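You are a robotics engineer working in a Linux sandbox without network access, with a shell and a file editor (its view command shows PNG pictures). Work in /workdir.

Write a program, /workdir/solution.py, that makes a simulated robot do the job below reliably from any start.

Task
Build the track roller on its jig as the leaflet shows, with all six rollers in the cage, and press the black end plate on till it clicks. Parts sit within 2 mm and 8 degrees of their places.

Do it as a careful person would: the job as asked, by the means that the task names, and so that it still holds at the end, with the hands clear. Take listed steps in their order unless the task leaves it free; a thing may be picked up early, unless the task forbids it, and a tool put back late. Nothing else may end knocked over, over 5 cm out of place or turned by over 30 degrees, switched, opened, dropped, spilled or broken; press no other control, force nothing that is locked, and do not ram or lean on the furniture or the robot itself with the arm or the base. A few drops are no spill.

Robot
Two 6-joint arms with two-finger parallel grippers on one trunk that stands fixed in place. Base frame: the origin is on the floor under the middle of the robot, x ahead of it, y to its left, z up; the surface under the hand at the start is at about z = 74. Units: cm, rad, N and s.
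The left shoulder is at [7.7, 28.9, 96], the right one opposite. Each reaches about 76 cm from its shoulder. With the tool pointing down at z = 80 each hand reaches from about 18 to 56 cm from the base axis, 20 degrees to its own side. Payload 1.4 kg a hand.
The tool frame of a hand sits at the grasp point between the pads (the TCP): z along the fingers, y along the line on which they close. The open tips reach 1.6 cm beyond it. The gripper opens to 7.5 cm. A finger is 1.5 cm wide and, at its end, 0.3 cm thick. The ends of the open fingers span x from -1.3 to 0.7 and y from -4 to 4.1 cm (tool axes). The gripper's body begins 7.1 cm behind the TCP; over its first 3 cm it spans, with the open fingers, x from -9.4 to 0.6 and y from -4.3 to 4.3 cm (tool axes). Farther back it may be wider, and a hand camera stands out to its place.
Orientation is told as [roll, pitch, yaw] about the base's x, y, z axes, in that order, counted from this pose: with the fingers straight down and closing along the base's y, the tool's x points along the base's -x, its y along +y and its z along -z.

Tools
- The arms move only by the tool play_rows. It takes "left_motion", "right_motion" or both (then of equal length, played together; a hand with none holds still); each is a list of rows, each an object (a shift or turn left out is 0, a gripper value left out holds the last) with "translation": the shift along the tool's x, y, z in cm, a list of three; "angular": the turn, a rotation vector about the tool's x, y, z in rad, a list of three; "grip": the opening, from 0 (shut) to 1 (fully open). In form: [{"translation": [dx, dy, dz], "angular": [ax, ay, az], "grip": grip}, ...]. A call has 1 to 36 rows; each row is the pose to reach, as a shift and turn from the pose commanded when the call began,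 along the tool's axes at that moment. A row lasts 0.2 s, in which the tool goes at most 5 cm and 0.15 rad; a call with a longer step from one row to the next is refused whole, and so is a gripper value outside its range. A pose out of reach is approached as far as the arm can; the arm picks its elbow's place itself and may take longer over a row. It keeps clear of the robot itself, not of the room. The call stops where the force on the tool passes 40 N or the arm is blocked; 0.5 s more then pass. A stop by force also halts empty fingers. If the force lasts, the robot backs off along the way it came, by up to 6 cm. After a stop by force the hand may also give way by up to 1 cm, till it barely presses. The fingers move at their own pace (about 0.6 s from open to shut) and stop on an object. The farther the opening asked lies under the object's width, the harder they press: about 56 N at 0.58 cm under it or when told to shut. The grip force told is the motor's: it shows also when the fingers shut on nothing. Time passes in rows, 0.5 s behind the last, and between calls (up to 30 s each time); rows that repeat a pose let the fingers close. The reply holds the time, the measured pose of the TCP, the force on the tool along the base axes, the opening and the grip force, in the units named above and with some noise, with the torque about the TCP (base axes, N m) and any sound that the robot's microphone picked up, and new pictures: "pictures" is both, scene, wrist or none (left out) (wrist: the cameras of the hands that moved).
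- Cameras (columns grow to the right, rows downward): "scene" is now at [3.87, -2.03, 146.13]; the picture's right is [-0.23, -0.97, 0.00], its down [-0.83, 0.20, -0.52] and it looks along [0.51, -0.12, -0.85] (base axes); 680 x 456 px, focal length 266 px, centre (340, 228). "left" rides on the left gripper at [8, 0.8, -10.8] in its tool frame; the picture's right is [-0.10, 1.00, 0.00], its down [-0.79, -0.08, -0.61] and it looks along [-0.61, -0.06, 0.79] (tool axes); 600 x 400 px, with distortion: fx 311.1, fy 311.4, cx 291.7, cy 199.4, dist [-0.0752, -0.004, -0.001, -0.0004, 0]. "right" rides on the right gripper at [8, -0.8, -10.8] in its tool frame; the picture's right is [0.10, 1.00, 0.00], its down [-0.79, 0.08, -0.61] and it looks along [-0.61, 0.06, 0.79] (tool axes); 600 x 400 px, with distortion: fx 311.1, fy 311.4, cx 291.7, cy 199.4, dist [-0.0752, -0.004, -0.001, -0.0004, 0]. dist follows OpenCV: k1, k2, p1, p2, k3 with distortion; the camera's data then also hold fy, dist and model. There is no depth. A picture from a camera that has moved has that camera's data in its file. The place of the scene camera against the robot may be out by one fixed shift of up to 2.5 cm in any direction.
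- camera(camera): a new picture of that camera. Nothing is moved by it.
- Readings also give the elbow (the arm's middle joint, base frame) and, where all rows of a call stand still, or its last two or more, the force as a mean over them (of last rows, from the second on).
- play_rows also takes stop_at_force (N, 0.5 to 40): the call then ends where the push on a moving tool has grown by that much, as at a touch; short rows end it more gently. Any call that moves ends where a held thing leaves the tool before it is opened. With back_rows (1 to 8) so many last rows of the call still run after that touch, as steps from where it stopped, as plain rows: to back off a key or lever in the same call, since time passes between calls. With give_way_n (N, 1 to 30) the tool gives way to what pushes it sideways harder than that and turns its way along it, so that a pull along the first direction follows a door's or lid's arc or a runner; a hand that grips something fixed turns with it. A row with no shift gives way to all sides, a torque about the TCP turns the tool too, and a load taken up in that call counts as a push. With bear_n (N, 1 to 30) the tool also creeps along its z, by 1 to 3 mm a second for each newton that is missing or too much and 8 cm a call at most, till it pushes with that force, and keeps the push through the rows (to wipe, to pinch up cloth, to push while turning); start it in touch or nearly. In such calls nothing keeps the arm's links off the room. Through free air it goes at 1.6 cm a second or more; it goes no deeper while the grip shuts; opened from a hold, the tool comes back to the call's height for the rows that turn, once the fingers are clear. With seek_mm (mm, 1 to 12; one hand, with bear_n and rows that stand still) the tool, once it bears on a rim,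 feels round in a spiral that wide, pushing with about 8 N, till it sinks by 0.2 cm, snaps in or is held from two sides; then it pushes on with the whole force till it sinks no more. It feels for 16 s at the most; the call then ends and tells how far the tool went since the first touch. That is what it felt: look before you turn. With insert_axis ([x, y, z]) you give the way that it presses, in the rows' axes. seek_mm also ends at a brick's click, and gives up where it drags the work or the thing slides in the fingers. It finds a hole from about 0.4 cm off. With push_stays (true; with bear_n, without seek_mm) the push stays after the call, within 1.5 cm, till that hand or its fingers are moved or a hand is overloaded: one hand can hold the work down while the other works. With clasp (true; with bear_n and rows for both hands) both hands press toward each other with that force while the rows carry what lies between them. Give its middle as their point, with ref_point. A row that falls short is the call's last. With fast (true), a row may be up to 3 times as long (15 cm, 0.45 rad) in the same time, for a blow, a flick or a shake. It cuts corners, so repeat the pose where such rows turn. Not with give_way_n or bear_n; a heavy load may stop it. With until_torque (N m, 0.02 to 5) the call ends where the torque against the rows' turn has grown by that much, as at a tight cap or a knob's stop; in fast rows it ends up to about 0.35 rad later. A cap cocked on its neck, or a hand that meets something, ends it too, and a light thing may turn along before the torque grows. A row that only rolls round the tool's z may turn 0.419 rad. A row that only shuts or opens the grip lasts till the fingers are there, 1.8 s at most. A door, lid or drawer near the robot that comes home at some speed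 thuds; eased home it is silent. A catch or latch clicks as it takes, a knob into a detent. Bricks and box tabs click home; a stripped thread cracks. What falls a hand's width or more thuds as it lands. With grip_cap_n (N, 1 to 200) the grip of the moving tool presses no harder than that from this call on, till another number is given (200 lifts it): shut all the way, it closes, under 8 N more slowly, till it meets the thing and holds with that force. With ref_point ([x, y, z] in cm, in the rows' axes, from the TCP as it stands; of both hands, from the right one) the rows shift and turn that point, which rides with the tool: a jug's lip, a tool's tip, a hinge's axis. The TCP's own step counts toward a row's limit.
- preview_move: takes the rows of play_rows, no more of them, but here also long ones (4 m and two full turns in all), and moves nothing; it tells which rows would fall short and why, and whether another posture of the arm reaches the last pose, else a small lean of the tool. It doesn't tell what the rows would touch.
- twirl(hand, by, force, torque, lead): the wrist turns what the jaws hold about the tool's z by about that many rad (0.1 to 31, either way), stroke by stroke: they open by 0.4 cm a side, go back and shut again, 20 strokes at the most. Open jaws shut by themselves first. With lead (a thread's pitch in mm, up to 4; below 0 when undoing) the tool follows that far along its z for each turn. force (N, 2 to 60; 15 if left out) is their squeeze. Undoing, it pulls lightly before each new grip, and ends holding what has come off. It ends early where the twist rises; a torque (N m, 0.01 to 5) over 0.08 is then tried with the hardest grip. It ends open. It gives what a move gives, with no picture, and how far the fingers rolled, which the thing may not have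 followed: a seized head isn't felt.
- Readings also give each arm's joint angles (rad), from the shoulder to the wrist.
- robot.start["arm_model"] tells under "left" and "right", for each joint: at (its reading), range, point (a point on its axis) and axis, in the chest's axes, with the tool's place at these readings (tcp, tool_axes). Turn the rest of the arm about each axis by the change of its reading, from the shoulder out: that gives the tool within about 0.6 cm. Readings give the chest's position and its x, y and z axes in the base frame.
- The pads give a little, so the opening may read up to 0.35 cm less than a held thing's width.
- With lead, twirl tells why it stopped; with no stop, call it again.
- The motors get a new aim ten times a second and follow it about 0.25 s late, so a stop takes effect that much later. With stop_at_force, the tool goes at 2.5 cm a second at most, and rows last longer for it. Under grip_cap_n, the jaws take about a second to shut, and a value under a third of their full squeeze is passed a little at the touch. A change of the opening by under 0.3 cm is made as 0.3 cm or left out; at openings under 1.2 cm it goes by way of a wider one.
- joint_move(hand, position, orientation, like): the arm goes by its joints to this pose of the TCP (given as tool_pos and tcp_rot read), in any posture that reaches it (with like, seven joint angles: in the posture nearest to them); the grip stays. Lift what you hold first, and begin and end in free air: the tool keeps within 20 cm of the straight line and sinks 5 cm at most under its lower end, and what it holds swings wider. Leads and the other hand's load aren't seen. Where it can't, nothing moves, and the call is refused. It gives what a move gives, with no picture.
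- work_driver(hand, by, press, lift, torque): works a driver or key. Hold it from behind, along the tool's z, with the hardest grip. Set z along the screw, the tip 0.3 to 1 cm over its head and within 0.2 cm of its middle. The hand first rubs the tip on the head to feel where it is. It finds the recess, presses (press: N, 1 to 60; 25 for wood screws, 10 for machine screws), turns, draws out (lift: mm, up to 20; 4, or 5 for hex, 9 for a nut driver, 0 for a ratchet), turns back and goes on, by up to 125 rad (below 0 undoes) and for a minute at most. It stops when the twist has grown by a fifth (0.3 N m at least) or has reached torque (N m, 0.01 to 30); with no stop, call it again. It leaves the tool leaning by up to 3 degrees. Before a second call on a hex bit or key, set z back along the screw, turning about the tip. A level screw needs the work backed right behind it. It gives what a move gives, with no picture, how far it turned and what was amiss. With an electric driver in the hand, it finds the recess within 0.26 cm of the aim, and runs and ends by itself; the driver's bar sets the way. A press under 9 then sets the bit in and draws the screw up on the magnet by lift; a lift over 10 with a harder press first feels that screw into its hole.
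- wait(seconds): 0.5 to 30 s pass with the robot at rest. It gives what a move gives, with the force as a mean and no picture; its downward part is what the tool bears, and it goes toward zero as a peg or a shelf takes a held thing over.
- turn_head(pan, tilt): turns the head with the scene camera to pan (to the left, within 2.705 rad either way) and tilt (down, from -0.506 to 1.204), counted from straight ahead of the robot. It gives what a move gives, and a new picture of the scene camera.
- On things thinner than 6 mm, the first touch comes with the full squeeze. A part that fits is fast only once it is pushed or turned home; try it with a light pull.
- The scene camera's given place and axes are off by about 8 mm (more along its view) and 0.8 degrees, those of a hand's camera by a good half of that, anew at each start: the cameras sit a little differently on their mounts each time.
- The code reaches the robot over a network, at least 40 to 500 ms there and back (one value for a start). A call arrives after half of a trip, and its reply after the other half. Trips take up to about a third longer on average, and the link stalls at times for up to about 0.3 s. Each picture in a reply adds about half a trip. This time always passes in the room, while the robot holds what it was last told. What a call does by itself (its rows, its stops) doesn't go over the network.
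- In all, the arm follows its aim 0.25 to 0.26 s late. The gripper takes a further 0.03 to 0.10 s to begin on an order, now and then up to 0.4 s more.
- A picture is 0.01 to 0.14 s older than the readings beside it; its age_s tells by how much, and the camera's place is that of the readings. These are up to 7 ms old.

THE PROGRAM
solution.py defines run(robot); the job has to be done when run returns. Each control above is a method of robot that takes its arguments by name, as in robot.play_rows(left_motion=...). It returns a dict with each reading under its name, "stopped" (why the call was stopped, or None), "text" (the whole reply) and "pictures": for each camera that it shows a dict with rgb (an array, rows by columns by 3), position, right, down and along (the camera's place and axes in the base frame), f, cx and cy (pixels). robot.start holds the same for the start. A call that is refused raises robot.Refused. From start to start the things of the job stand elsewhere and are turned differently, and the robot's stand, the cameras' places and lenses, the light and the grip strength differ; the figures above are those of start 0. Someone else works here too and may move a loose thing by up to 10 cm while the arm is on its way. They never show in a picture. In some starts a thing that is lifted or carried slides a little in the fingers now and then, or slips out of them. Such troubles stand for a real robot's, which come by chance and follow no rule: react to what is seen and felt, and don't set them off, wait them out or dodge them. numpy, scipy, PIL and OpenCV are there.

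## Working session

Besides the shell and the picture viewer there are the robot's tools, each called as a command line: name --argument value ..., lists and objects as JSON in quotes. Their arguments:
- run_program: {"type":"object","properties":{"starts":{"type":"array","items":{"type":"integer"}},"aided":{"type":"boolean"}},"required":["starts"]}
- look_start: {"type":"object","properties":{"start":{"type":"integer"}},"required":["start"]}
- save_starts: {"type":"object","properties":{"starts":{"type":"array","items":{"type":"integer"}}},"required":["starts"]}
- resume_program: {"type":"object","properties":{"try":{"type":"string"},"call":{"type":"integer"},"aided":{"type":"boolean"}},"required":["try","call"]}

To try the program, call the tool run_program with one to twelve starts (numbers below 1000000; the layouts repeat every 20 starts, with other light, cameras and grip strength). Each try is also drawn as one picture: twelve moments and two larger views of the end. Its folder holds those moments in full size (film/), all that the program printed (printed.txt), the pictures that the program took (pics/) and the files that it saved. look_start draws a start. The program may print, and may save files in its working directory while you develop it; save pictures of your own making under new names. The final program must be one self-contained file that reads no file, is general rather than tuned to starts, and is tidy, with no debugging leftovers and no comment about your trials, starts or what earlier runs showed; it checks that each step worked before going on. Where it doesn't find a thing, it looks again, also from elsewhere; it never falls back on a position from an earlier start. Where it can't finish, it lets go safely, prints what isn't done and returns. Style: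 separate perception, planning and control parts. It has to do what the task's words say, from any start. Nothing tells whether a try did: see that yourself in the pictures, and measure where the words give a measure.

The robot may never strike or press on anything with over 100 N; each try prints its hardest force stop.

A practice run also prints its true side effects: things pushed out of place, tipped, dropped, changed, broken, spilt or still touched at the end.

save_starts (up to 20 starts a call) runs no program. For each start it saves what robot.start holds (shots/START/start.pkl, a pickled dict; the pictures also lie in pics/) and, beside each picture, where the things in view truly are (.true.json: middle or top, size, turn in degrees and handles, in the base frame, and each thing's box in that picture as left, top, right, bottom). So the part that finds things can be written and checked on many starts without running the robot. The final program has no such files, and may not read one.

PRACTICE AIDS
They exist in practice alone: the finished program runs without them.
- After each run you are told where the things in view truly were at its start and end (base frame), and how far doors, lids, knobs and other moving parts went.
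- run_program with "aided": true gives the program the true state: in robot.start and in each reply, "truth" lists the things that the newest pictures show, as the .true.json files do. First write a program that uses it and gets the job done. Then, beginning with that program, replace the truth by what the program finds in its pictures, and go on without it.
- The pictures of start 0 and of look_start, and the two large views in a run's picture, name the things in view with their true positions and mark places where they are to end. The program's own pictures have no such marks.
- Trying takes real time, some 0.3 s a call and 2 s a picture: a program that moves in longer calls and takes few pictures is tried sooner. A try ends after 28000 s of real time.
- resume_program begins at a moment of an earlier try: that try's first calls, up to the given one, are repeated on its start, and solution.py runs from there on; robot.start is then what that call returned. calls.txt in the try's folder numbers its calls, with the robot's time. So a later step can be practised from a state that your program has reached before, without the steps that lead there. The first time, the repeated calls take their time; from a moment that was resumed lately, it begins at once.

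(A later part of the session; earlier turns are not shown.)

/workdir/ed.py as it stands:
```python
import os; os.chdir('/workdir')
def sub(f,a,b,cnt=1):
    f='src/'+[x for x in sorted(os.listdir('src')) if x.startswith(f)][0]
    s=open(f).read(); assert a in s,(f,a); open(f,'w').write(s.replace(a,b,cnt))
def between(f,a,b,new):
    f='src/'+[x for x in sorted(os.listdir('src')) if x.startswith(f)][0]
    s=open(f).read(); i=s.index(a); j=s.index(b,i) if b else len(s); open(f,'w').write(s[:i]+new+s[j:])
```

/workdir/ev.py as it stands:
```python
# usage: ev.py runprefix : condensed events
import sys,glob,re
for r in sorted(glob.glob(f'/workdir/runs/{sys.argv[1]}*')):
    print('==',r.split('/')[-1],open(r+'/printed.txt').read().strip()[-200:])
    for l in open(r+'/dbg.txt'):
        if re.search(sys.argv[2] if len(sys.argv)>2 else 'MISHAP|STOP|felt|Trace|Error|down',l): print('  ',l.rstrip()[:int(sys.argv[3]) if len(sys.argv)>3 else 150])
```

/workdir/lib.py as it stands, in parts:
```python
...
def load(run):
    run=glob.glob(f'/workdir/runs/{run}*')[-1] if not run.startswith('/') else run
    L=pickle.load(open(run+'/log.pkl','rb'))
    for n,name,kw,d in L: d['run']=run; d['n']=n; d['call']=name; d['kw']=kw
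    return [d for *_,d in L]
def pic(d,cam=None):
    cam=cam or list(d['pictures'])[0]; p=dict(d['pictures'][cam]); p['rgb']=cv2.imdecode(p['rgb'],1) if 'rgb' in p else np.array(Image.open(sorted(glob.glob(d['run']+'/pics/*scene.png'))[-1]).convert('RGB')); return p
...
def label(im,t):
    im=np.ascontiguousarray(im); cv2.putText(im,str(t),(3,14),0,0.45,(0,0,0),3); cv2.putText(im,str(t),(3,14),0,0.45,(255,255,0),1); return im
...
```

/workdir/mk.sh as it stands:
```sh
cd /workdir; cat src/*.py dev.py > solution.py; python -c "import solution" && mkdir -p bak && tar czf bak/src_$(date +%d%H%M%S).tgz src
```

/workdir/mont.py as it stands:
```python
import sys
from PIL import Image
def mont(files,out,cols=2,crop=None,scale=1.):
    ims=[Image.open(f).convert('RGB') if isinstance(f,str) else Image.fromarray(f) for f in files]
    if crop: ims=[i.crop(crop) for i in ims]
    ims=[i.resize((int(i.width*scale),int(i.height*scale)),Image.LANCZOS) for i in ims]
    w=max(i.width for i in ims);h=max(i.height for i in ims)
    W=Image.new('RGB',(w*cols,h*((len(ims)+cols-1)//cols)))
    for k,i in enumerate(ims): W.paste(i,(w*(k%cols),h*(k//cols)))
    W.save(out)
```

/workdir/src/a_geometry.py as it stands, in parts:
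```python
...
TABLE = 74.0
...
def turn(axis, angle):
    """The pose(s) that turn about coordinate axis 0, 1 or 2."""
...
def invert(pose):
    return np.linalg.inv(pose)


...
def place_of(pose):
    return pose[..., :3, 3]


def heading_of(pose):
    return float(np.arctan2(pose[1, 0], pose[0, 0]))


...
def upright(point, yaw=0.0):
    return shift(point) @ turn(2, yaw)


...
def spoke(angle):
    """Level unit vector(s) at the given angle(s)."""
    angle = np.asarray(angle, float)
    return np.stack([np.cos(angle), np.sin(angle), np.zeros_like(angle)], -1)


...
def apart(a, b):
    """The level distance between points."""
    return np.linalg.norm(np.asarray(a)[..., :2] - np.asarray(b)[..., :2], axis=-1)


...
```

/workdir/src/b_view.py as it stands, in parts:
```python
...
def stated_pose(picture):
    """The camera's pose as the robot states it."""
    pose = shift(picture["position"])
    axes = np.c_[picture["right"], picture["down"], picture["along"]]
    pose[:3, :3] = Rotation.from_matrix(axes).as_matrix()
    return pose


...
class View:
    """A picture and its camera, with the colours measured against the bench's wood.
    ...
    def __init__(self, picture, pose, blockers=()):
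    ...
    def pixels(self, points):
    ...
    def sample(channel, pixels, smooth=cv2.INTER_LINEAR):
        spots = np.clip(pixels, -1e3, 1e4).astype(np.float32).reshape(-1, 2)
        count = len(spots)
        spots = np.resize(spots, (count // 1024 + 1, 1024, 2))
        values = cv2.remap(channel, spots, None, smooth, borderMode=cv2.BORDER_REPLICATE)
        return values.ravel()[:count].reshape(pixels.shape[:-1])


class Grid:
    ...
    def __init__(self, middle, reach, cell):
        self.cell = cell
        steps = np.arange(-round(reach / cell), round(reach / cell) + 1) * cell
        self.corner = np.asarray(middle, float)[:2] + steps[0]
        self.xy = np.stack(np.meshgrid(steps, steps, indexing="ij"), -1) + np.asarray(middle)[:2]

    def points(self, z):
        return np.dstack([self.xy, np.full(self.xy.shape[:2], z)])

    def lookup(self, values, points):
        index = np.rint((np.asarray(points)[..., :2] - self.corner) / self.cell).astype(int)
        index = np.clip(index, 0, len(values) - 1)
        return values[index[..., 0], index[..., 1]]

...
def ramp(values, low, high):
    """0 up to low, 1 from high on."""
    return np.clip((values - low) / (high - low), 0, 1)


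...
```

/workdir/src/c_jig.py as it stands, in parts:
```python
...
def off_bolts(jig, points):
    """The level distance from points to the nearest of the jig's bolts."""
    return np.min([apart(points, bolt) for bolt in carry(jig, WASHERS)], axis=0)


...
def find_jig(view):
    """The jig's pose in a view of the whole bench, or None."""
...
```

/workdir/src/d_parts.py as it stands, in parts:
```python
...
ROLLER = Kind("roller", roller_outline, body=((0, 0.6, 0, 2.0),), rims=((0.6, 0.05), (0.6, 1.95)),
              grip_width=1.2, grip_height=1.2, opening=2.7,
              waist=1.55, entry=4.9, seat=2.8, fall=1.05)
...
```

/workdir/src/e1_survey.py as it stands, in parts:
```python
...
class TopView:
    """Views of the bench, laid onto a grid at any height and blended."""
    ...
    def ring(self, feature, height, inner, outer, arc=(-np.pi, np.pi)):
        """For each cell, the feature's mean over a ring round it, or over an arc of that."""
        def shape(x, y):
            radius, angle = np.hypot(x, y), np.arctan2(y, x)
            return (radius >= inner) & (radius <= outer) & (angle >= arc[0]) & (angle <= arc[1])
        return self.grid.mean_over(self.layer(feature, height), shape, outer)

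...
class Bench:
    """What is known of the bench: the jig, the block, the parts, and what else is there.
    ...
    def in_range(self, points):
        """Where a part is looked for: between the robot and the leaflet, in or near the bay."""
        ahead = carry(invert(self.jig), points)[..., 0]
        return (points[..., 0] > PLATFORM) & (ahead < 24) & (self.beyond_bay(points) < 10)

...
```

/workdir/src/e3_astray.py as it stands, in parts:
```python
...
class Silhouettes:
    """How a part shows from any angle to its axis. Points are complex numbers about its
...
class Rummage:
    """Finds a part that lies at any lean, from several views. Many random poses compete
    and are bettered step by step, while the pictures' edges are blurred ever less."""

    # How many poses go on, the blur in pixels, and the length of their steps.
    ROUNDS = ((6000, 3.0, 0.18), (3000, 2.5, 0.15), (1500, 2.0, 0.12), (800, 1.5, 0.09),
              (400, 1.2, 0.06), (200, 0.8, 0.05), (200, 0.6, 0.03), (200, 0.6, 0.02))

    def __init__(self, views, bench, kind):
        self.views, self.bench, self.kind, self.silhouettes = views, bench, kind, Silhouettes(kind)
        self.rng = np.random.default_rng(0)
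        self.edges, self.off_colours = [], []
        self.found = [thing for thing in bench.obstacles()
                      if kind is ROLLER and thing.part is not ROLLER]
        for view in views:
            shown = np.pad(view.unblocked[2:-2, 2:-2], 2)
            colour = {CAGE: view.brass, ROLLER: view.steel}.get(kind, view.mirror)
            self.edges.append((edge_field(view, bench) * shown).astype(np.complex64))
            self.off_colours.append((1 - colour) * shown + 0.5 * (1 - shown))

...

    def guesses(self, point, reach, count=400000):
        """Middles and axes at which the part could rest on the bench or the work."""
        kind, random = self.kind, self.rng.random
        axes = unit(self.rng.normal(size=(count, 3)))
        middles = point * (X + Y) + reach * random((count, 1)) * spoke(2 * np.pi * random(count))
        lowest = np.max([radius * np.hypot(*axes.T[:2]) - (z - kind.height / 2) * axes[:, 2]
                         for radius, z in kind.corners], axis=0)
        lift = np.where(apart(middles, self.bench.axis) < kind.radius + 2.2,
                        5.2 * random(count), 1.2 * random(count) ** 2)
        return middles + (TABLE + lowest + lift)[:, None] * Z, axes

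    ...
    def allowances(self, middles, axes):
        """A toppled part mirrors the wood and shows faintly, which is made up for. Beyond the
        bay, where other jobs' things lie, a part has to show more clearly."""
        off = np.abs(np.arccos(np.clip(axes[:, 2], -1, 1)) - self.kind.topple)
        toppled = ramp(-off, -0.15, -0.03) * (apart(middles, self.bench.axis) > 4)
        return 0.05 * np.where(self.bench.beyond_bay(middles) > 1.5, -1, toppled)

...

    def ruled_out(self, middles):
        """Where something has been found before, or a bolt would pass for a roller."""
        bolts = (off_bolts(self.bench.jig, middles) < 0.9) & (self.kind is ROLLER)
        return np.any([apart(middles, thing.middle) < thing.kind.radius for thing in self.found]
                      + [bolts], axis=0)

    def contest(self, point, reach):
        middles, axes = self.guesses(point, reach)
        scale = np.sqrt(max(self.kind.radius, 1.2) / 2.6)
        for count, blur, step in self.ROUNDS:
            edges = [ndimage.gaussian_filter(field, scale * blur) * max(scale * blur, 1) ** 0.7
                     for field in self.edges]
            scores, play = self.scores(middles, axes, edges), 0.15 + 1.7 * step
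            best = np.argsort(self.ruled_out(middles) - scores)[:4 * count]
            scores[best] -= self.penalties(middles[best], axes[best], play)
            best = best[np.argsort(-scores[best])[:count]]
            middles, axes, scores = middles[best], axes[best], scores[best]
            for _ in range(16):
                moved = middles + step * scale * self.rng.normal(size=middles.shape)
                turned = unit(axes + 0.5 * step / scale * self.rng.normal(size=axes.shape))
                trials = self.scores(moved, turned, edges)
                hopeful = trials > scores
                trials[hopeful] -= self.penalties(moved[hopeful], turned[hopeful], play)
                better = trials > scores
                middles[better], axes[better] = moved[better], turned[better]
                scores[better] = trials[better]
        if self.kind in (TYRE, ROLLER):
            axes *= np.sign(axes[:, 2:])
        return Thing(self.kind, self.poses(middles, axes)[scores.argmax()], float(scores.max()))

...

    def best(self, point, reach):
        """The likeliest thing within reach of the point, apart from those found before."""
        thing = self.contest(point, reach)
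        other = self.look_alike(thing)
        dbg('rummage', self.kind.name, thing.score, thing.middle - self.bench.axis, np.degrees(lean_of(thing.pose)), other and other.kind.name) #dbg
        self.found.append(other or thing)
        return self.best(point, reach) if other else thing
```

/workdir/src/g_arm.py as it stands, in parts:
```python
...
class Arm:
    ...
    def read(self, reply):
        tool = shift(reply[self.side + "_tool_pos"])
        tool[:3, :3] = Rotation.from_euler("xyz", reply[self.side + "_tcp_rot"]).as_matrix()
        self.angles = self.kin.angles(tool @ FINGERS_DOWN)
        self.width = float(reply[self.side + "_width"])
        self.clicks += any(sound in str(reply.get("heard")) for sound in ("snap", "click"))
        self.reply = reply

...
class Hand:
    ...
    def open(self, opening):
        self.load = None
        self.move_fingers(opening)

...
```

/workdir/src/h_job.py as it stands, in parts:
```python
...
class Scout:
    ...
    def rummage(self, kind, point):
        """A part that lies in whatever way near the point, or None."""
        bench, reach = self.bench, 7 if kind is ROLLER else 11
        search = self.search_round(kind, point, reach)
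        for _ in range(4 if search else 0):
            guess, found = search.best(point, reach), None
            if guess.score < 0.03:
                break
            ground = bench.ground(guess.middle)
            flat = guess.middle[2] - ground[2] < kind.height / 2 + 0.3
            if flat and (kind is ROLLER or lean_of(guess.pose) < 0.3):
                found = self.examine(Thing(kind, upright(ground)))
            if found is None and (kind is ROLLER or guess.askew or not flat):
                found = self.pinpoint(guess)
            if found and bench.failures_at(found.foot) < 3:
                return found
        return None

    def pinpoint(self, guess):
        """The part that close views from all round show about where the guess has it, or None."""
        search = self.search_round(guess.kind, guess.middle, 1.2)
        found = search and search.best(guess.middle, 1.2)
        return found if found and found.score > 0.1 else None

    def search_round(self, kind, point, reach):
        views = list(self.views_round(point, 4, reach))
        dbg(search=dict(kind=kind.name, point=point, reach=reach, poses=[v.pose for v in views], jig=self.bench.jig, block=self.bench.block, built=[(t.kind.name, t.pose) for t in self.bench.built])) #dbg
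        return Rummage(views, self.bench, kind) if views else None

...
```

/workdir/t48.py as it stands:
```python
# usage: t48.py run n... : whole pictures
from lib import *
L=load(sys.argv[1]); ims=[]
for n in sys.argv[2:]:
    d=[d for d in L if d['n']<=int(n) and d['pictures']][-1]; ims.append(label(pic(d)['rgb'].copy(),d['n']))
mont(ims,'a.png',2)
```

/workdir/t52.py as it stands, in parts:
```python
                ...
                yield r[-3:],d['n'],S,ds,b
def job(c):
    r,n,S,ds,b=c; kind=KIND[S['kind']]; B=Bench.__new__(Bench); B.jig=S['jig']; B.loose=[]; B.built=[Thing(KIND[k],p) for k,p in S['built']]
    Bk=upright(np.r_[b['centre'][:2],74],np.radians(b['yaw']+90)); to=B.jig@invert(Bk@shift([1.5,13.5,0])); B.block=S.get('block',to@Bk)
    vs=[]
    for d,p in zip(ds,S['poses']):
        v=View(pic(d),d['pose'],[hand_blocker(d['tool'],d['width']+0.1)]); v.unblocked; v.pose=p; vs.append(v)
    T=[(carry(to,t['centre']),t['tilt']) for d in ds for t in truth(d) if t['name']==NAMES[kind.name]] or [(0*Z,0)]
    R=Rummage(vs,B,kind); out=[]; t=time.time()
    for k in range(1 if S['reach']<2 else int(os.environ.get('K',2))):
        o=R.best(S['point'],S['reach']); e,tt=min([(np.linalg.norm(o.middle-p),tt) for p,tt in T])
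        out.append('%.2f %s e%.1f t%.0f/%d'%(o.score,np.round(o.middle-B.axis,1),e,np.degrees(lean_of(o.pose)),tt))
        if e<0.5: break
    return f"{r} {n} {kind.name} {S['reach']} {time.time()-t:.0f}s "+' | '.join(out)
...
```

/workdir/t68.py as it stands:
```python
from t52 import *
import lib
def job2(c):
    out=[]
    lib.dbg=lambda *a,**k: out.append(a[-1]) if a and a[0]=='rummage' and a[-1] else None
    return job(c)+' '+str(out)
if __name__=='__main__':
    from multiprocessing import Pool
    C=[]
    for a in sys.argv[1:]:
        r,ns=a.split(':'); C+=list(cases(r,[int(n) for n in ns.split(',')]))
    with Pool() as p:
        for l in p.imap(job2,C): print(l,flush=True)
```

```bash
cd /workdir; python ev.py 040_start1405 '^(4[7-9][0-9]|5[0-5][0-9]|6[3-7][0-9]) ' 120 | grep -v ' jig ' | head -70; python t48.py 040_start1405 521 532 611 617
```

```text
== 040_start1405 The track roller is built.
   470 work cage 0.00 0.66 0.90 [0.2 0.0 1.5 0.6 -0.1 0.1]
   470 work cage 1.92 0.43 0.93 [-2.4 0.5 17.7 0.9 2.3 0.6]
   470 work cage 3.20 0.49 1.00 [-1.5 -0.5 32.0 -0.3 1.8 -0.2]
   475 recognise tyre [40.9 27.2 74.0] 0.91 [[0.82 [0.0 0.0 0.0]]]
   475 locate tyre 0.64 1.00 [-0.4 1.1 -0.0]
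   475 TAKE tyre [40.9 27.3 74.0] left 1.00 [340.0 8.0] [260.0 8.0]
   479 locate tyre 0.62 1.00 [-1.7 0.1 0.1]
   479   off [5.2 -0.6 5.5]
   481 locate tyre 0.59 1.00 [0.1 0.1 0.0]
   481   off [-0.6 -0.6 -0.9]
   483   shut 5.82 [0.2 1.0 -1.2]
   484 load 0.53 0.94 [-0.4 0.1 0.1 -0.0 -0.2 0.0] 0.25
   486 STOPPED stopped in row 18 (left hand): the held thing left the tool; the commanded pose is now the measured one
   486 MISHAP the tyre left the fingers
   491 recognise tyre [48.6 24.7 74.0] 1.00 []
   509 recognise end plate [47.5 31.7 74.0] 1.00 []
   509 recognise end plate [47.5 31.7 74.0] 1.00 []
   509 recognise end plate [47.5 31.7 74.0] 1.00 []
   509 recognise end plate [47.5 31.7 74.0] 1.00 []
   509 rummage tyre 0.35 [2.7 28.2 1.2] 1.82 None
   514 recognise tyre [47.5 31.7 74.0] 1.00 [[0.79 [0.0 0.0 0.0]]]
   514 locate tyre 0.63 1.00 [-0.4 0.3 -0.0]
   514 TAKE tyre [47.5 31.8 74.0] left 1.00 [300.0 8.0] [260.0 8.0]
   518 locate tyre 0.71 1.00 [-0.7 0.3 0.1]
   518   off [2.9 -2.1 5.6]
   522 locate tyre 0.68 1.00 [-0.0 0.3 0.1]
   522   off [-0.7 -0.0 0.8]
   524   shut 5.82 [0.3 0.1 0.1]
   525 load 0.53 0.94 [-0.2 0.2 0.3 -0.1 -0.5 0.0] 0.25
   529 load 0.40 0.94 [0.2 -0.1 -1.0 0.0 -4.2 0.0] 0.25
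   529   off [1.6 0.3 30.3]
   534 load 0.49 0.94 [0.2 -0.0 0.1 -0.0 -0.2 0.0] 0.25
   534   off [-0.6 -0.0 27.1]
   540 load 0.48 0.94 [0.0 0.1 0.0 0.0 -0.1 -0.0] 0.25
   540   off [-0.7 0.9 27.0]
   545 load 0.42 0.94 [0.0 -0.0 -0.0 0.0 -0.0 0.0] 0.25
   545   off [-0.4 -0.2 26.1]
   546   in 1.40 [-0.3 1.6 1.3] [-0.20 -0.70 -1.80]
   547   in 0.00 [-0.2 1.3 7.1] [0.00 0.50 4.70]
   551 load 0.51 0.94 [-0.0 -0.1 -0.1 -0.0 0.0 -0.0] 0.25
   551   off [0.1 -1.7 28.4]
   555 load 0.41 0.94 [0.1 0.0 0.1 0.0 -0.2 -0.0] 0.25
   555   off [-0.8 -0.4 25.5]
   559 load 0.45 0.94 [0.1 -0.0 0.0 -0.0 -0.1 -0.0] 0.25
   559   off [-0.3 -0.2 26.2]
   630   in 0.00 [0.2 -0.2 7.3] [-0.20 0.60 4.10]
   631 MISHAP the tyre doesn't go in
   635   unload 0.77 [29.6 14.4 75.7]
   642 recognise tyre [29.6 14.4 74.0] 1.00 [[0.78 [0.0 0.0 0.0]]]
   642 locate tyre 0.59 1.00 [-0.0 1.4 -0.0]
   642 TAKE tyre [29.6 14.6 74.0] left 1.00 [300.0 8.0] [0.0 8.0]
   646 locate tyre 0.59 1.00 [1.2 0.2 0.0]
   646   off [-0.5 0.4 -0.7]
   648   shut 5.82 [-0.9 0.7 -0.6]
   649 load 0.58 0.95 [-0.3 0.5 0.1 0.0 -0.3 -0.0] 0.25
   653 load 0.47 0.94 [-1.0 0.4 1.1 -0.1 2.5 -0.0] 0.25
   653   off [1.7 -0.9 33.0]
   656 load 0.56 0.96 [-0.1 -1.4 -0.1 0.1 0.2 0.0] 0.25
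   656   off [0.2 -1.7 25.9]
   660 load 0.53 0.96 [0.1 -0.0 -0.0 -0.0 0.1 -0.0] 0.25
   660   off [0.8 0.1 26.9]
   664 load 0.54 0.96 [-0.1 -0.0 -0.0 -0.0 0.0 -0.0] 0.25
   664   off [0.4 -0.2 25.4]
   665   in 1.40 [0.9 -0.1 7.0] [1.00 0.10 5.20]
   669 load 0.51 0.94 [0.1 1.3 0.1 -0.0 -0.1 -0.0] 0.25
   669   off [0.9 0.4 33.5]
   675 load 0.50 0.96 [-0.1 -1.3 -0.1 0.1 0.2 -0.0] 0.25
   675   off [1.6 -1.5 26.8]
```

View /workdir/a.png

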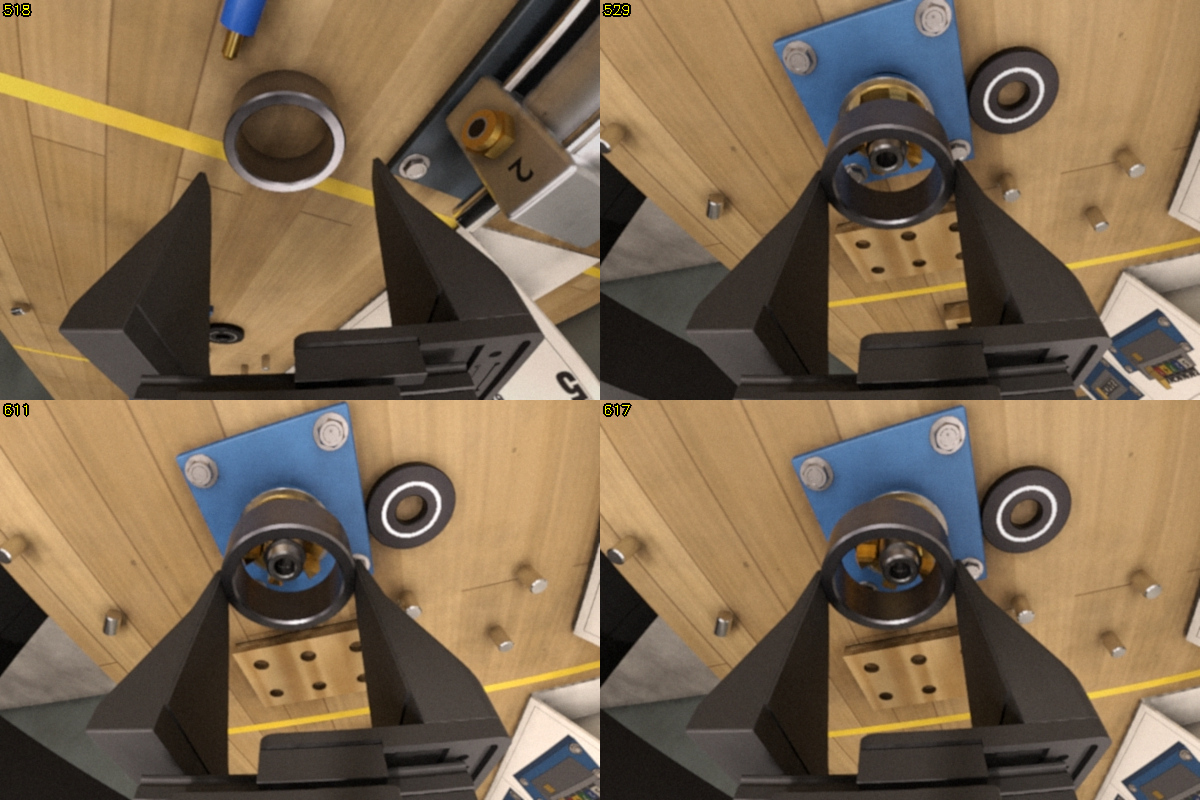

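```bash
cd /workdir; python - <<'E'
from ed import *
sub('e3','''    def __init__(self, views, bench, kind):
        self.views, self.bench, self.kind, self.silhouettes = views, bench, kind, Silhouettes(kind)
        self.rng = np.random.default_rng(0)
''','''    def __init__(self, views, bench, kind, point, reach):
        self.views, self.bench, self.kind, self.silhouettes = views, bench, kind, Silhouettes(kind)
        self.point, self.reach, self.rng = point, reach, np.random.default_rng(0)
        above = TopView(views, point, reach + 7)
        self.wood_round = partial(above.grid.lookup, above.ring("wood", 0, 3.6, 4.6))
''')
sub('e3','''    def guesses(self, point, reach, count=400000):''','''    def guesses(self, count=400000):''')
sub('e3','''        middles = point * (X + Y) + reach * random((count, 1)) * spoke(2 * np.pi * random(count))
''','''        middles = (self.point * (X + Y)
                   + self.reach * random((count, 1)) * spoke(2 * np.pi * random(count)))
''')
sub('e3','''        """A toppled part mirrors the wood and shows faintly, which is made up for. Beyond the
        bay, where other jobs' things lie, a part has to show more clearly."""''','''        """A part that has toppled on the bare wood mirrors it and shows faintly, which is made
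        up for. Beyond the bay, where other jobs' things lie, a part has to show more clearly."""''')
sub('e3','(apart(middles, self.bench.axis) > 4)','ramp(self.wood_round(middles), 0.5, 0.75)')
between('e3','    def ruled_out(self, middles):','    def contest(','''    def ruled_out(self, middles):
        """Where no part can be, something has been found before, or a bolt would pass for
        a roller."""
        bench = self.bench
        spots = [bench.grid.lookup(bench.scenery, middles), ~bench.in_range(middles),
                 (off_bolts(bench.jig, middles) < 0.9) & (self.kind is ROLLER)]
        spots += [apart(middles, thing.middle) < thing.kind.radius for thing in self.found]
        return np.any(spots, axis=0)

''')
sub('e3','''    def contest(self, point, reach):
        middles, axes = self.guesses(point, reach)''','''    def contest(self):
        middles, axes = self.guesses()''')
sub('e3','def best(self, point, reach):','def best(self):')
sub('e3','self.contest(point, reach)','self.contest()')
sub('e3','self.best(point, reach)','self.best()')
sub('e3','''    """Finds a part that lies at any lean, from several views. Many random poses compete
    and are bettered step by step, while the pictures' edges are blurred ever less."""''','''    """Finds a part that lies at any lean within reach of a point, from several views. Many
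    random poses compete and are bettered step by step, while the edges are blurred ever less."""''')
sub('e3','The likeliest thing within reach of the point, apart from those found before.','The likeliest thing, apart from those found before.')
sub('h_','''        bench, reach = self.bench, 7 if kind is ROLLER else 11
        search = self.search_round(kind, point, reach)''','''        bench, search = self.bench, self.search_round(kind, point, 7 if kind is ROLLER else 11)''')
sub('h_','search.best(point, reach), None','search.best(), None')
sub('h_','search.best(guess.middle, 1.2)','search.best()')
sub('h_','Rummage(views, self.bench, kind)','Rummage(views, self.bench, kind, point, reach)')
s=open('t52.py').read()
s=s.replace("R=Rummage(vs,B,kind)","R=Rummage(vs,B,kind,S['point'],S['reach'])").replace("R.best(S['point'],S['reach'])","R.best()").replace("B.loose=[];","B.loose=[]; B.grid,B.scenery=scenery(ds[0]['run']);")
s=s.replace("def job(c):","""def scenery(run):
    head=[d for d in load(run) if d['call']=='turn_head'][0]; p=pic(head); v=View(p,stated_pose(p)); seen=find_jig(v)
    seen = seen @ turn(2, np.pi * (seen[0, 0] < 0)); jig = upright(np.r_[place_of(seen)[:2], TABLE], heading_of(seen)); v.pose=jig@invert(seen)@v.pose
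    B=Bench(v,jig); return B.grid,B.scenery
def job(c):""")
open('t52.py','w').write(s)
E
grep -n "rummage" runs/040_start1418/dbg.txt | awk '$1+0>0' | cut -d: -f2 | awk '{print $1}' | uniq | tr '\n' ' '
K=2 timeout 570 python t68.py 040_start1412:336,352 040_start1415:423 040_start1418:319,967,1029,1047,1282 040_start1405:386 040_start1409:139,161 040_start1417:409 038_start1330:238 029_start245:113,134 | cut -c1-200
```

```text
117 122 260 264 281 285 302 319 341 357 390 406 422 444 461 482 498 519 535 551 573 590 607 629 645 662 686 702 870 874 891 895 912 916 933 950 967 985 1003 1029 1047 1066 1082 1099 1260 1265 1282 412 336 inner race 11 38s 0.10 [  9.3 -10.7   3.3] e3.1 t63/119 | 0.07 [ 0.  -0.1  2.5] e16.1 t1/119 []
412 352 inner race 1.2 28s -0.92 [21.1  5.3  1.8] e22.0 t124/119 []
415 423 inner race 1.2 18s 0.07 [20.5 -2.9  3.4] e37.2 t50/119 []
418 319 inner race 1.2 16s 0.01 [21.2 -0.1  3.5] e26.6 t55/119 []
418 967 inner race 11 32s 0.08 [-21.2  -7.    2.8] e29.4 t16/119 | 0.05 [-22.6  -9.4   2.5] e32.2 t96/119 []
418 1029 inner race 11 36s 0.07 [-23.    4.2   2. ] e24.2 t122/119 | 0.08 [-23.   -0.2   2. ] e26.4 t121/119 []
418 1047 inner race 1.2 17s 0.04 [-22.9  -1.7   2.5] e27.1 t15/119 []
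418 1282 inner race 1.2 16s 0.16 [-1.1 14.4  1.6] e0.1 t119/119 []
405 386 inner race 1.2 19s 0.17 [-15.5  -8.1   1.6] e0.1 t118/119 []
409 139 inner race 11 37s 0.13 [-0.1  0.   2.5] e14.1 t0/119 | 0.03 [-7.3 10.2  3.1] e2.5 t60/119 []
409 161 inner race 1.2 21s 0.14 [-7.1 12.3  1.4] e0.2 t119/119 []
417 409 inner race 1.2 15s 0.20 [ 0.  18.5  1.5] e0.1 t118/119 []
330 238 inner race 11 18s 0.16 [-8.9  6.   1.5] e0.2 t122/119 []
245 113 inner race 11 32s 0.18 [ 1.  -7.6  1.6] e0.1 t119/119 ['end plate']
245 134 inner race 1.2 16s 0.15 [ 1.  -7.7  1.6] e0.1 t121/119 []
```

```bash
cd /workdir; sh mk.sh; cat src/*.py dev.py dev_topple.py > solution.py; python -c "import solution"
```

```text
(no output)
```

run_program --starts '[1412,1415,1418,1423,1427,1434]' --aided true

```text
start 1412: the program ran to its end; ended at 2689 s after 828 calls; force stops 0; side effects: none; picture: runs/041_start1412/film.png
truly, at the start (base frame, cm): flanged inner race middle [23.1, 27.4, 75.8], turned 24.0 degrees; brass cage middle [33.5, 21.0, 74.9], turned 107.0 degrees; steel tyre middle [33.4, 32.8, 75.2], turned 135.0 degrees; bearing roller middle [23.1, 18.5, 75.0], turned -96.0 degrees; bearing roller middle [38.7, 19.8, 75.0], turned 130.0 degrees; bearing roller middle [42.8, 9.7, 75.0], turned 101.0 degrees; bearing roller middle [41.2, 1.6, 75.0], turned 1.0 degrees; bearing roller middle [35.6, 11.8, 75.8], turned 55.0 degrees; bearing roller middle [46.3, -0.3, 75.0], turned -100.0 degrees; black end plate middle [18.7, -2.0, 74.4], turned -68.0 degrees; red steel type middle [34.9, -24.7, 77.0], turned 0.0 degrees; blue hose plug middle [32.9, 41.4, 74.7], turned -180.0 degrees; blue steel type middle [34.9, -51.3, 77.0], turned 0.0 degrees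; white steel type middle [39.7, -24.7, 77.0], turned -180.0 degrees; brass wedge middle [45.8, -43.0, 77.2], turned -90.0 degrees; yellow steel type middle [39.7, -51.3, 77.0], turned -90.0 degrees
truly, at the end (base frame, cm): flanged inner race middle [33.8, 8.5, 77.8], turned 113.0 degrees; steel tyre middle [33.8, 8.5, 77.7], turned 106.0 degrees; black end plate middle [33.8, 8.5, 79.3], turned 1.0 degrees; green hose plug middle [23.9, 43.9, 74.7], turned -180.0 degrees; blue steel type middle [34.9, -51.3, 77.0], turned 0.0 degrees; red hose plug middle [28.4, 56.9, 74.7], turned -180.0 degrees; orange steel type middle [34.9, -55.7, 77.0], turned -90.0 degrees; blue hose plug middle [32.9, 41.4, 74.7], turned -180.0 degrees; yellow steel type middle [39.7, -51.3, 77.0], turned -90.0 degrees; type block middle [37.3, -53.5, 75.1], turned -90.0 degrees; yellow hose plug middle [37.4, 54.9, 74.7], turned -180.0 degrees; brass wedge middle [45.8, -43.0, 77.2], turned -90.0 degrees; red steel type middle [34.9, -24.7, 77.0], turned 0.0 degrees; wedge block middle [45.8, -43.0, 75.2], turned -90.0 degrees; white steel type middle [39.7, -24.7, 77.0], turned -180.0 degrees; green steel type middle [34.9, -20.3, 77.0], turned -90.0 degrees
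The track roller is built.

start 1415: the program ran to its end; ended at 2826 s after 946 calls; force stops 0; side effects: none; picture: runs/041_start1415/film.png
truly, at the start (base frame, cm): flanged inner race middle [31.8, 4.1, 75.8], turned -149.0 degrees; brass cage middle [30.9, 35.7, 74.9], turned 47.0 degrees; steel tyre middle [46.5, 24.4, 75.2], turned 59.0 degrees; bearing roller middle [56.3, -3.5, 75.0], turned -5.0 degrees; bearing roller middle [32.6, -11.4, 75.0], turned -136.0 degrees; bearing roller middle [38.0, 1.7, 75.0], turned 34.0 degrees; bearing roller middle [51.6, 17.5, 75.0], turned 53.0 degrees; bearing roller middle [34.4, 11.1, 75.0], turned 114.0 degrees; bearing roller middle [55.2, 2.8, 75.0], turned -111.0 degrees; black end plate middle [54.4, 10.6, 74.4], turned -43.0 degrees; roller block middle [42.3, -5.0, 74.6], turned -90.0 degrees; blue hose plug middle [42.9, 41.4, 74.7], turned -180.0 degrees; green hose plug middle [33.9, 43.9, 74.7], turned -180.0 degrees; green steel type middle [44.9, -20.3, 77.0], turned -90.0 degrees; red steel type middle [44.9, -24.7, 77.0], turned 0.0 degrees; purple steel type middle [49.7, -20.3, 77.0], turned -90.0 degrees
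truly, at the end (base frame, cm): flanged inner race middle [43.8, 8.5, 77.8], turned -10.0 degrees; steel tyre middle [43.8, 8.5, 77.7], turned 18.0 degrees; black end plate middle [43.8, 8.5, 79.3], turned -93.0 degrees; green hose plug middle [33.9, 43.9, 74.7], turned -180.0 degrees; red hose plug middle [38.4, 56.9, 74.7], turned -180.0 degrees; blue hose plug middle [42.9, 41.4, 74.7], turned -180.0 degrees; blue steel type middle [44.9, -51.3, 77.0], turned 0.0 degrees; orange steel type middle [44.9, -55.7, 77.0], turned -90.0 degrees; yellow hose plug middle [47.4, 54.9, 74.7], turned -180.0 degrees; type block middle [47.3, -53.5, 75.1], turned -90.0 degrees; yellow steel type middle [49.7, -51.3, 77.0], turned -90.0 degrees; red steel type middle [44.9, -24.7, 77.0], turned 0.0 degrees
The track roller is built.

start 1418: the program ran to its end; ended at 3441 s after 1187 calls; force stops 0; side effects: none; picture: runs/041_start1418/film.png
truly, at the start (base frame, cm): flanged inner race middle [29.3, 15.2, 75.8], turned -143.0 degrees; brass cage middle [47.6, -13.2, 74.9], turned -177.0 degrees; steel tyre middle [53.3, 7.5, 75.2], turned -68.0 degrees; bearing roller middle [31.9, 1.8, 75.0], turned 25.0 degrees; bearing roller middle [24.3, -16.5, 75.0], turned 168.0 degrees; bearing roller middle [31.4, -13.1, 75.0], turned 141.0 degrees; bearing roller middle [48.6, -3.0, 75.0], turned -90.0 degrees; bearing roller middle [31.2, -28.0, 75.0], turned 69.0 degrees; bearing roller middle [30.7, -6.4, 75.0], turned 14.0 degrees; black end plate middle [53.3, -21.4, 74.4], turned 168.0 degrees; blue hose plug middle [37.9, 26.4, 74.7], turned -180.0 degrees; green hose plug middle [28.9, 28.9, 74.7], turned -180.0 degrees; roller block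 middle [37.3, -20.0, 74.6], turned -90.0 degrees; green steel type middle [39.9, -35.3, 77.0], turned -90.0 degrees; purple steel type middle [44.7, -35.3, 77.0], turned -90.0 degrees; red steel type middle [39.9, -39.7, 77.0], turned 0.0 degrees
truly, at the end (base frame, cm): flanged inner race middle [38.8, -6.4, 77.8], turned -155.0 degrees; brass cage middle [38.7, -6.5, 77.4], turned -154.0 degrees; steel tyre middle [38.7, -6.5, 77.7], turned -70.0 degrees; bearing roller middle [38.7, -8.1, 77.8], turned 162.0 degrees; bearing roller middle [40.2, -7.4, 77.8], turned 53.0 degrees; bearing roller middle [38.9, -4.8, 77.8], turned 107.0 degrees; bearing roller middle [37.2, -7.2, 77.8], turned 42.0 degrees; bearing roller middle [40.2, -5.7, 77.8], turned 96.0 degrees; bearing roller middle [37.3, -5.5, 77.8], turned 14.0 degrees; black end plate middle [38.8, -6.4, 79.3], turned 97.0 degrees; red hose plug middle [33.4, 41.9, 74.7], turned -180.0 degrees; green hose plug middle [28.9, 28.9, 74.7], turned -180.0 degrees; red steel type middle [39.9, -39.7, 77.0], turned 0.0 degrees; green steel type middle [39.9, -35.3, 77.0], turned -90.0 degrees; yellow hose plug middle [42.4, 39.9, 74.7], turned -180.0 degrees; white steel type middle [44.7, -39.7, 77.0], turned -180.0 degrees
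The track roller is built.

start 1423: the program ran to its end; ended at 1915 s after 656 calls; force stops 0; side effects: none; picture: runs/041_start1423/film.png
truly, at the start (base frame, cm): flanged inner race middle [33.6, 6.6, 75.8], turned -96.0 degrees; brass cage middle [18.5, 1.7, 74.9], turned 23.0 degrees; steel tyre middle [38.4, 19.1, 75.2], turned 153.0 degrees; bearing roller middle [44.1, 11.5, 75.0], turned -61.0 degrees; bearing roller middle [28.4, -12.7, 74.6], turned 80.0 degrees; bearing roller middle [26.7, 1.7, 75.0], turned 40.0 degrees; bearing roller middle [29.2, 18.7, 75.0], turned -102.0 degrees; bearing roller middle [25.8, -16.9, 75.0], turned -141.0 degrees; bearing roller middle [37.5, 12.4, 75.0], turned -9.0 degrees; black end plate middle [23.1, 10.8, 74.4], turned 65.0 degrees; blue hose plug middle [32.9, 31.4, 74.7], turned -180.0 degrees; roller block middle [36.7, -12.9, 74.6], turned -79.0 degrees; green hose plug middle [23.9, 33.9, 74.7], turned -180.0 degrees; yellow hose plug middle [37.4, 44.9, 74.7], turned -180.0 degrees; red hose plug middle [28.4, 46.9, 74.7], turned -180.0 degrees; green steel type middle [34.9, -30.3, 77.0], turned -90.0 degrees
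truly, at the end (base frame, cm): flanged inner race middle [33.8, -1.5, 77.8], turned -155.0 degrees; steel tyre middle [33.8, -1.5, 77.7], turned 125.0 degrees; black end plate middle [33.8, -1.5, 79.3], turned 72.0 degrees; red hose plug middle [28.4, 46.9, 74.7], turned -180.0 degrees; green hose plug middle [23.9, 33.9, 74.7], turned -180.0 degrees; red steel type middle [34.9, -34.7, 77.0], turned 0.0 degrees; blue steel type middle [34.9, -61.3, 77.0], turned 0.0 degrees; yellow hose plug middle [37.4, 44.9, 74.7], turned -180.0 degrees; green steel type middle [34.9, -30.3, 77.0], turned -90.0 degrees; orange steel type middle [34.9, -65.7, 77.0], turned -90.0 degrees; blue hose plug middle [32.9, 31.4, 74.7], turned -180.0 degrees; white steel type middle [39.7, -34.7, 77.0], turned -180.0 degrees; yellow steel type middle [39.7, -61.3, 77.0], turned -90.0 degrees; type block middle [37.3, -32.5, 75.1], turned -90.0 degrees; type block middle [37.3, -63.5, 75.1], turned -90.0 degrees; brass wedge middle [45.8, -53.0, 77.2], turned -90.0 degrees
The track roller is built.

start 1427: the program ran to its end; ended at 1777 s after 656 calls; force stops 0; side effects: none; picture: runs/041_start1427/film.png
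truly, at the start (base frame, cm): flanged inner race middle [30.6, 2.8, 75.8], turned -67.0 degrees; brass cage middle [32.7, 14.1, 74.9], turned -91.0 degrees; steel tyre middle [44.4, 26.6, 75.2], turned -64.0 degrees; bearing roller middle [37.6, 6.3, 75.8], turned -151.0 degrees; bearing roller middle [42.0, 2.2, 75.8], turned -124.0 degrees; bearing roller middle [23.6, 12.9, 75.0], turned -15.0 degrees; bearing roller middle [48.9, -17.1, 75.0], turned 110.0 degrees; bearing roller middle [44.1, 8.3, 75.0], turned 52.0 degrees; bearing roller middle [52.5, -0.2, 75.0], turned 156.0 degrees; black end plate middle [50.1, -7.3, 74.4], turned -58.0 degrees; roller block middle [37.3, -10.0, 74.6], turned -90.0 degrees; green steel type middle [39.9, -25.3, 77.0], turned -90.0 degrees; blue hose plug middle [37.9, 36.4, 74.7], turned -180.0 degrees; purple steel type middle [44.7, -25.3, 77.0], turned -90.0 degrees; red steel type middle [39.9, -29.7, 77.0], turned 0.0 degrees; green hose plug middle [28.9, 38.9, 74.7], turned -180.0 degrees
truly, at the end (base frame, cm): flanged inner race middle [38.8, 3.5, 77.8], turned -97.0 degrees; brass cage middle [38.8, 3.5, 77.4], turned -30.0 degrees; steel tyre middle [38.8, 3.4, 77.7], turned -104.0 degrees; bearing roller middle [40.3, 4.3, 77.8], turned -136.0 degrees; bearing roller middle [38.8, 5.2, 77.8], turned 143.0 degrees; bearing roller middle [40.3, 2.6, 77.8], turned -32.0 degrees; bearing roller middle [37.4, 4.3, 77.8], turned 156.0 degrees; black end plate middle [38.8, 3.5, 79.3], turned -28.0 degrees; green hose plug middle [28.9, 38.9, 74.7], turned -180.0 degrees; red hose plug middle [33.4, 51.9, 74.7], turned -180.0 degrees; blue steel type middle [39.9, -56.3, 77.0], turned 0.0 degrees; blue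 hose plug middle [37.9, 36.4, 74.7], turned -180.0 degrees; orange steel type middle [39.9, -60.7, 77.0], turned -90.0 degrees; yellow hose plug middle [42.4, 49.9, 74.7], turned -180.0 degrees; red steel type middle [39.9, -29.7, 77.0], turned 0.0 degrees; yellow steel type middle [44.7, -56.3, 77.0], turned -90.0 degrees
The track roller is built.

start 1434: the program ran to its end; ended at 11171 s after 2915 calls; force stops 0; side effects: inner race on the floor; picture: runs/041_start1434/film.png
truly, at the start (base frame, cm): flanged inner race middle [37.8, 1.2, 75.8], turned 70.0 degrees; brass cage middle [49.0, 23.3, 74.9], turned -5.0 degrees; steel tyre middle [62.4, 4.3, 75.2], turned -165.0 degrees; bearing roller middle [32.3, -5.1, 75.0], turned 101.0 degrees; bearing roller middle [36.7, -12.1, 75.0], turned 63.0 degrees; bearing roller middle [46.2, -19.1, 75.0], turned 104.0 degrees; bearing roller middle [48.9, -3.7, 74.6], turned 179.0 degrees; bearing roller middle [55.8, 6.9, 75.0], turned -15.0 degrees; bearing roller middle [54.0, 15.8, 75.0], turned 26.0 degrees; black end plate middle [63.3, -7.1, 74.4], turned -46.0 degrees; roller block middle [47.3, -10.0, 74.6], turned -90.0 degrees; green steel type middle [49.9, -25.3, 77.0], turned -90.0 degrees; red steel type middle [49.9, -29.7, 77.0], turned 0.0 degrees; green hose plug middle [38.9, 38.9, 74.7], turned -180.0 degrees; purple steel type middle [54.7, -25.3, 77.0], turned -90.0 degrees; type block middle [52.3, -27.5, 75.1], turned -90.0 degrees
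truly, at the end (base frame, cm): brass cage middle [49.0, 23.3, 74.9], turned -5.0 degrees; steel tyre middle [40.2, 15.0, 75.2], turned -127.0 degrees; bearing roller middle [36.7, -12.1, 75.0], turned 63.0 degrees; bearing roller middle [46.2, -19.1, 75.0], turned 104.0 degrees; bearing roller middle [31.9, 3.7, 74.6], turned -137.0 degrees; bearing roller middle [57.0, 12.0, 74.6], turned 63.0 degrees; bearing roller middle [54.0, 15.8, 75.0], turned 26.0 degrees; black end plate middle [63.3, -7.1, 74.4], turned -46.0 degrees; green hose plug middle [38.9, 38.9, 74.7], turned -180.0 degrees; red hose plug middle [43.4, 51.9, 74.7], turned -180.0 degrees; blue steel type middle [49.9, -56.3, 77.0], turned 0.0 degrees; blue hose plug middle [47.9, 36.4, 74.7], turned -180.0 degrees; orange steel type middle [49.9, -60.7, 77.0], turned -90.0 degrees; yellow hose plug middle [52.4, 49.9, 74.7], turned -180.0 degrees; red steel type middle [49.9, -29.7, 77.0], turned 0.0 degrees; type block middle [52.3, -58.5, 75.1], turned -90.0 degrees
Not done: no inner race is to be found; not fitted: 1 x inner race, 1 x cage, 1 x tyre, 6 x roller, 1 x end plate.
```

```bash
cd /workdir; python ev.py 041 'DROP|TOPPLE|MISHAP|STOP|RESCUE|unload|SHOVE|Trace|Error' 100 | awk '/^==/{n=0} n++<16'
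```

```text
== 041_start1412 The track roller is built.
   99 DROPPED inner race [42.7 -8.8 80.2] [10.6 -15.8 6.2] 81.26
   104 MISHAP test drop
   351 RESCUE inner race left shut 5.11 [-1.0 0.4 -0.8]
   356   unload 36.78 [43.8 17.9 77.0]
   407 DROPPED cage [37.7 24.3 84.0] [5.6 17.3 10.0] 82.02
   412 MISHAP test drop
   468 RESCUE cage left shut 4.42 [1.7 -0.6 -0.6]
   473   unload 65.36 [36.2 24.9 79.7]
== 041_start1415 The track roller is built.
   85 DROPPED inner race [27.2 0.9 82.7] [-17.1 -8.9 8.7] 81.81
   90 MISHAP test drop
   393 RESCUE inner race left shut 5.10 [-0.4 0.4 0.3]
   398   unload 36.83 [30.8 27.0 77.2]
   452 STOPPED stopped in row 5 (left hand): the held thing left the tool; the commanded pose is now th
   452 MISHAP the cage left the fingers
   549 STOPPED stopped in row 13 (left hand): the held thing left the tool; the commanded pose is now t
   549 MISHAP the roller left the fingers
   606 RESCUE roller left shut 0.00 [1.7 -0.4 8.7]
   608 MISHAP the fingers missed the roller
   824 DROPPED end plate [25.5 6.8 82.5] [-18.8 -3.0 8.5] 82.49
   829 MISHAP test drop
== 041_start1418 The track roller is built.
   80 DROPPED inner race [39.8 8.4 82.8] [0.9 15.0 8.8] 82.64
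   85 MISHAP test drop
   249 MISHAP the inner race is no longer there
   575 RESCUE inner race right shut 5.12 [-0.9 -0.2 -0.9]
   580   unload 33.80 [28.2 13.0 77.2]
   677 DROPPED tyre [25.2 -2.7 80.4] [-13.8 4.0 6.4] 82.75
   682 MISHAP test drop
   1081 MISHAP the roller doesn't go in
   1085   unload 1.20 [29.5 12.8 75.2]
== 041_start1423 The track roller is built.
   82 STOPPED stopped in row 8 (left hand): the held thing left the tool; the commanded pose is now the
   82 MISHAP the inner race left the fingers
   99 STOPPED stopped in row 18 (left hand): the held thing left the tool; the commanded pose is now th
   99 MISHAP the inner race left the fingers
   180 STOPPED stopped in row 6 (left hand): the held thing left the tool; the commanded pose is now th
   180 MISHAP the cage left the fingers
   227 STOPPED stopped in row 5 (left hand): the held thing left the tool; the commanded pose is now th
   227 MISHAP the tyre left the fingers
   550 DROPPED end plate [38.7 18.6 81.1] [3.5 19.1 7.1] 82.22
   555 MISHAP test drop
== 041_start1427 The track roller is built.
   144 DROPPED inner race [52.8 8.8 83.3] [14.2 5.7 9.3] 82.96
   149 MISHAP test drop
   212 RESCUE inner race right shut 5.08 [0.2 1.0 0.8]
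   217   unload 40.06 [55.7 -17.1 76.9]
   265 DROPPED cage [28.9 18.7 82.5] [-9.7 15.6 8.5] 83.03
   270 MISHAP test drop
   325 RESCUE cage right shut 4.41 [1.3 1.9 1.3]
   330   unload 65.29 [25.6 2.2 80.3]
== 041_start1434 Not done: no inner race is to be found; not fitted: 1 x inner race, 1 x cage, 1 x tyre, 6 x roller, 1 x end plate.
   106 DROPPED inner race [40.3 13.7 81.1] [-9.5 12.8 7.1] 82.63
   111 MISHAP test drop
   172 RESCUE inner race right shut 5.12 [1.2 -0.2 -1.1]
   177   unload 38.52 [25.4 -4.4 76.9]
   1024 MISHAP the inner race is out of reach
   1205 MISHAP the right arm was stopped: out of reach
   1318 MISHAP the right arm was stopped: out of reach
   1838 MISHAP the left arm was stopped: out of reach
   2089 MISHAP the inner race is out of reach
   2128 MISHAP the inner race is out of reach
   2167 MISHAP the inner race is out of reach
   2250 RESCUE inner race left shut 0.00 [0.8 2.5 1.7]
   2252 MISHAP the fingers missed the inner race
```

```bash
cd /workdir; cat > t71.py <<'E'
from lib import *
run=sys.argv[1]
L=load(run); head=[d for d in L if d['call']=='turn_head'][0]; p=pic(head); v=View(p,stated_pose(p)); seen=find_jig(v)
seen = seen @ turn(2, np.pi * (seen[0, 0] < 0)); jig = upright(np.r_[place_of(seen)[:2], TABLE], heading_of(seen)); v.pose=jig@invert(seen)@v.pose
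B=Bench(v,jig); print(B.axis)
top=np.dstack([v.sample(p['rgb'][...,c].astype(np.float32),v.pixels(B.grid.points(TABLE))) for c in range(3)]).astype(np.uint8)
m=top.copy(); m[B.heights>0,0]=255; m[B.scenery,2]=255
f=lambda a: cv2.resize(np.ascontiguousarray(a[::-1,::-1]),(600,600))
ims=[f(top),f(m)]+[label(cv2.resize(pic([d for d in L if d['n']<=int(n) and d['pictures']][-1])['rgb'],(600,400)),n) for n in sys.argv[2:]]
ims=[np.pad(i,((0,600-i.shape[0]),(0,0),(0,0))) for i in ims]
mont(ims,'a.png',2)
E
python t71.py 041_start1434 178 186
```

```text
[49.763  0.919 74.   ]
```

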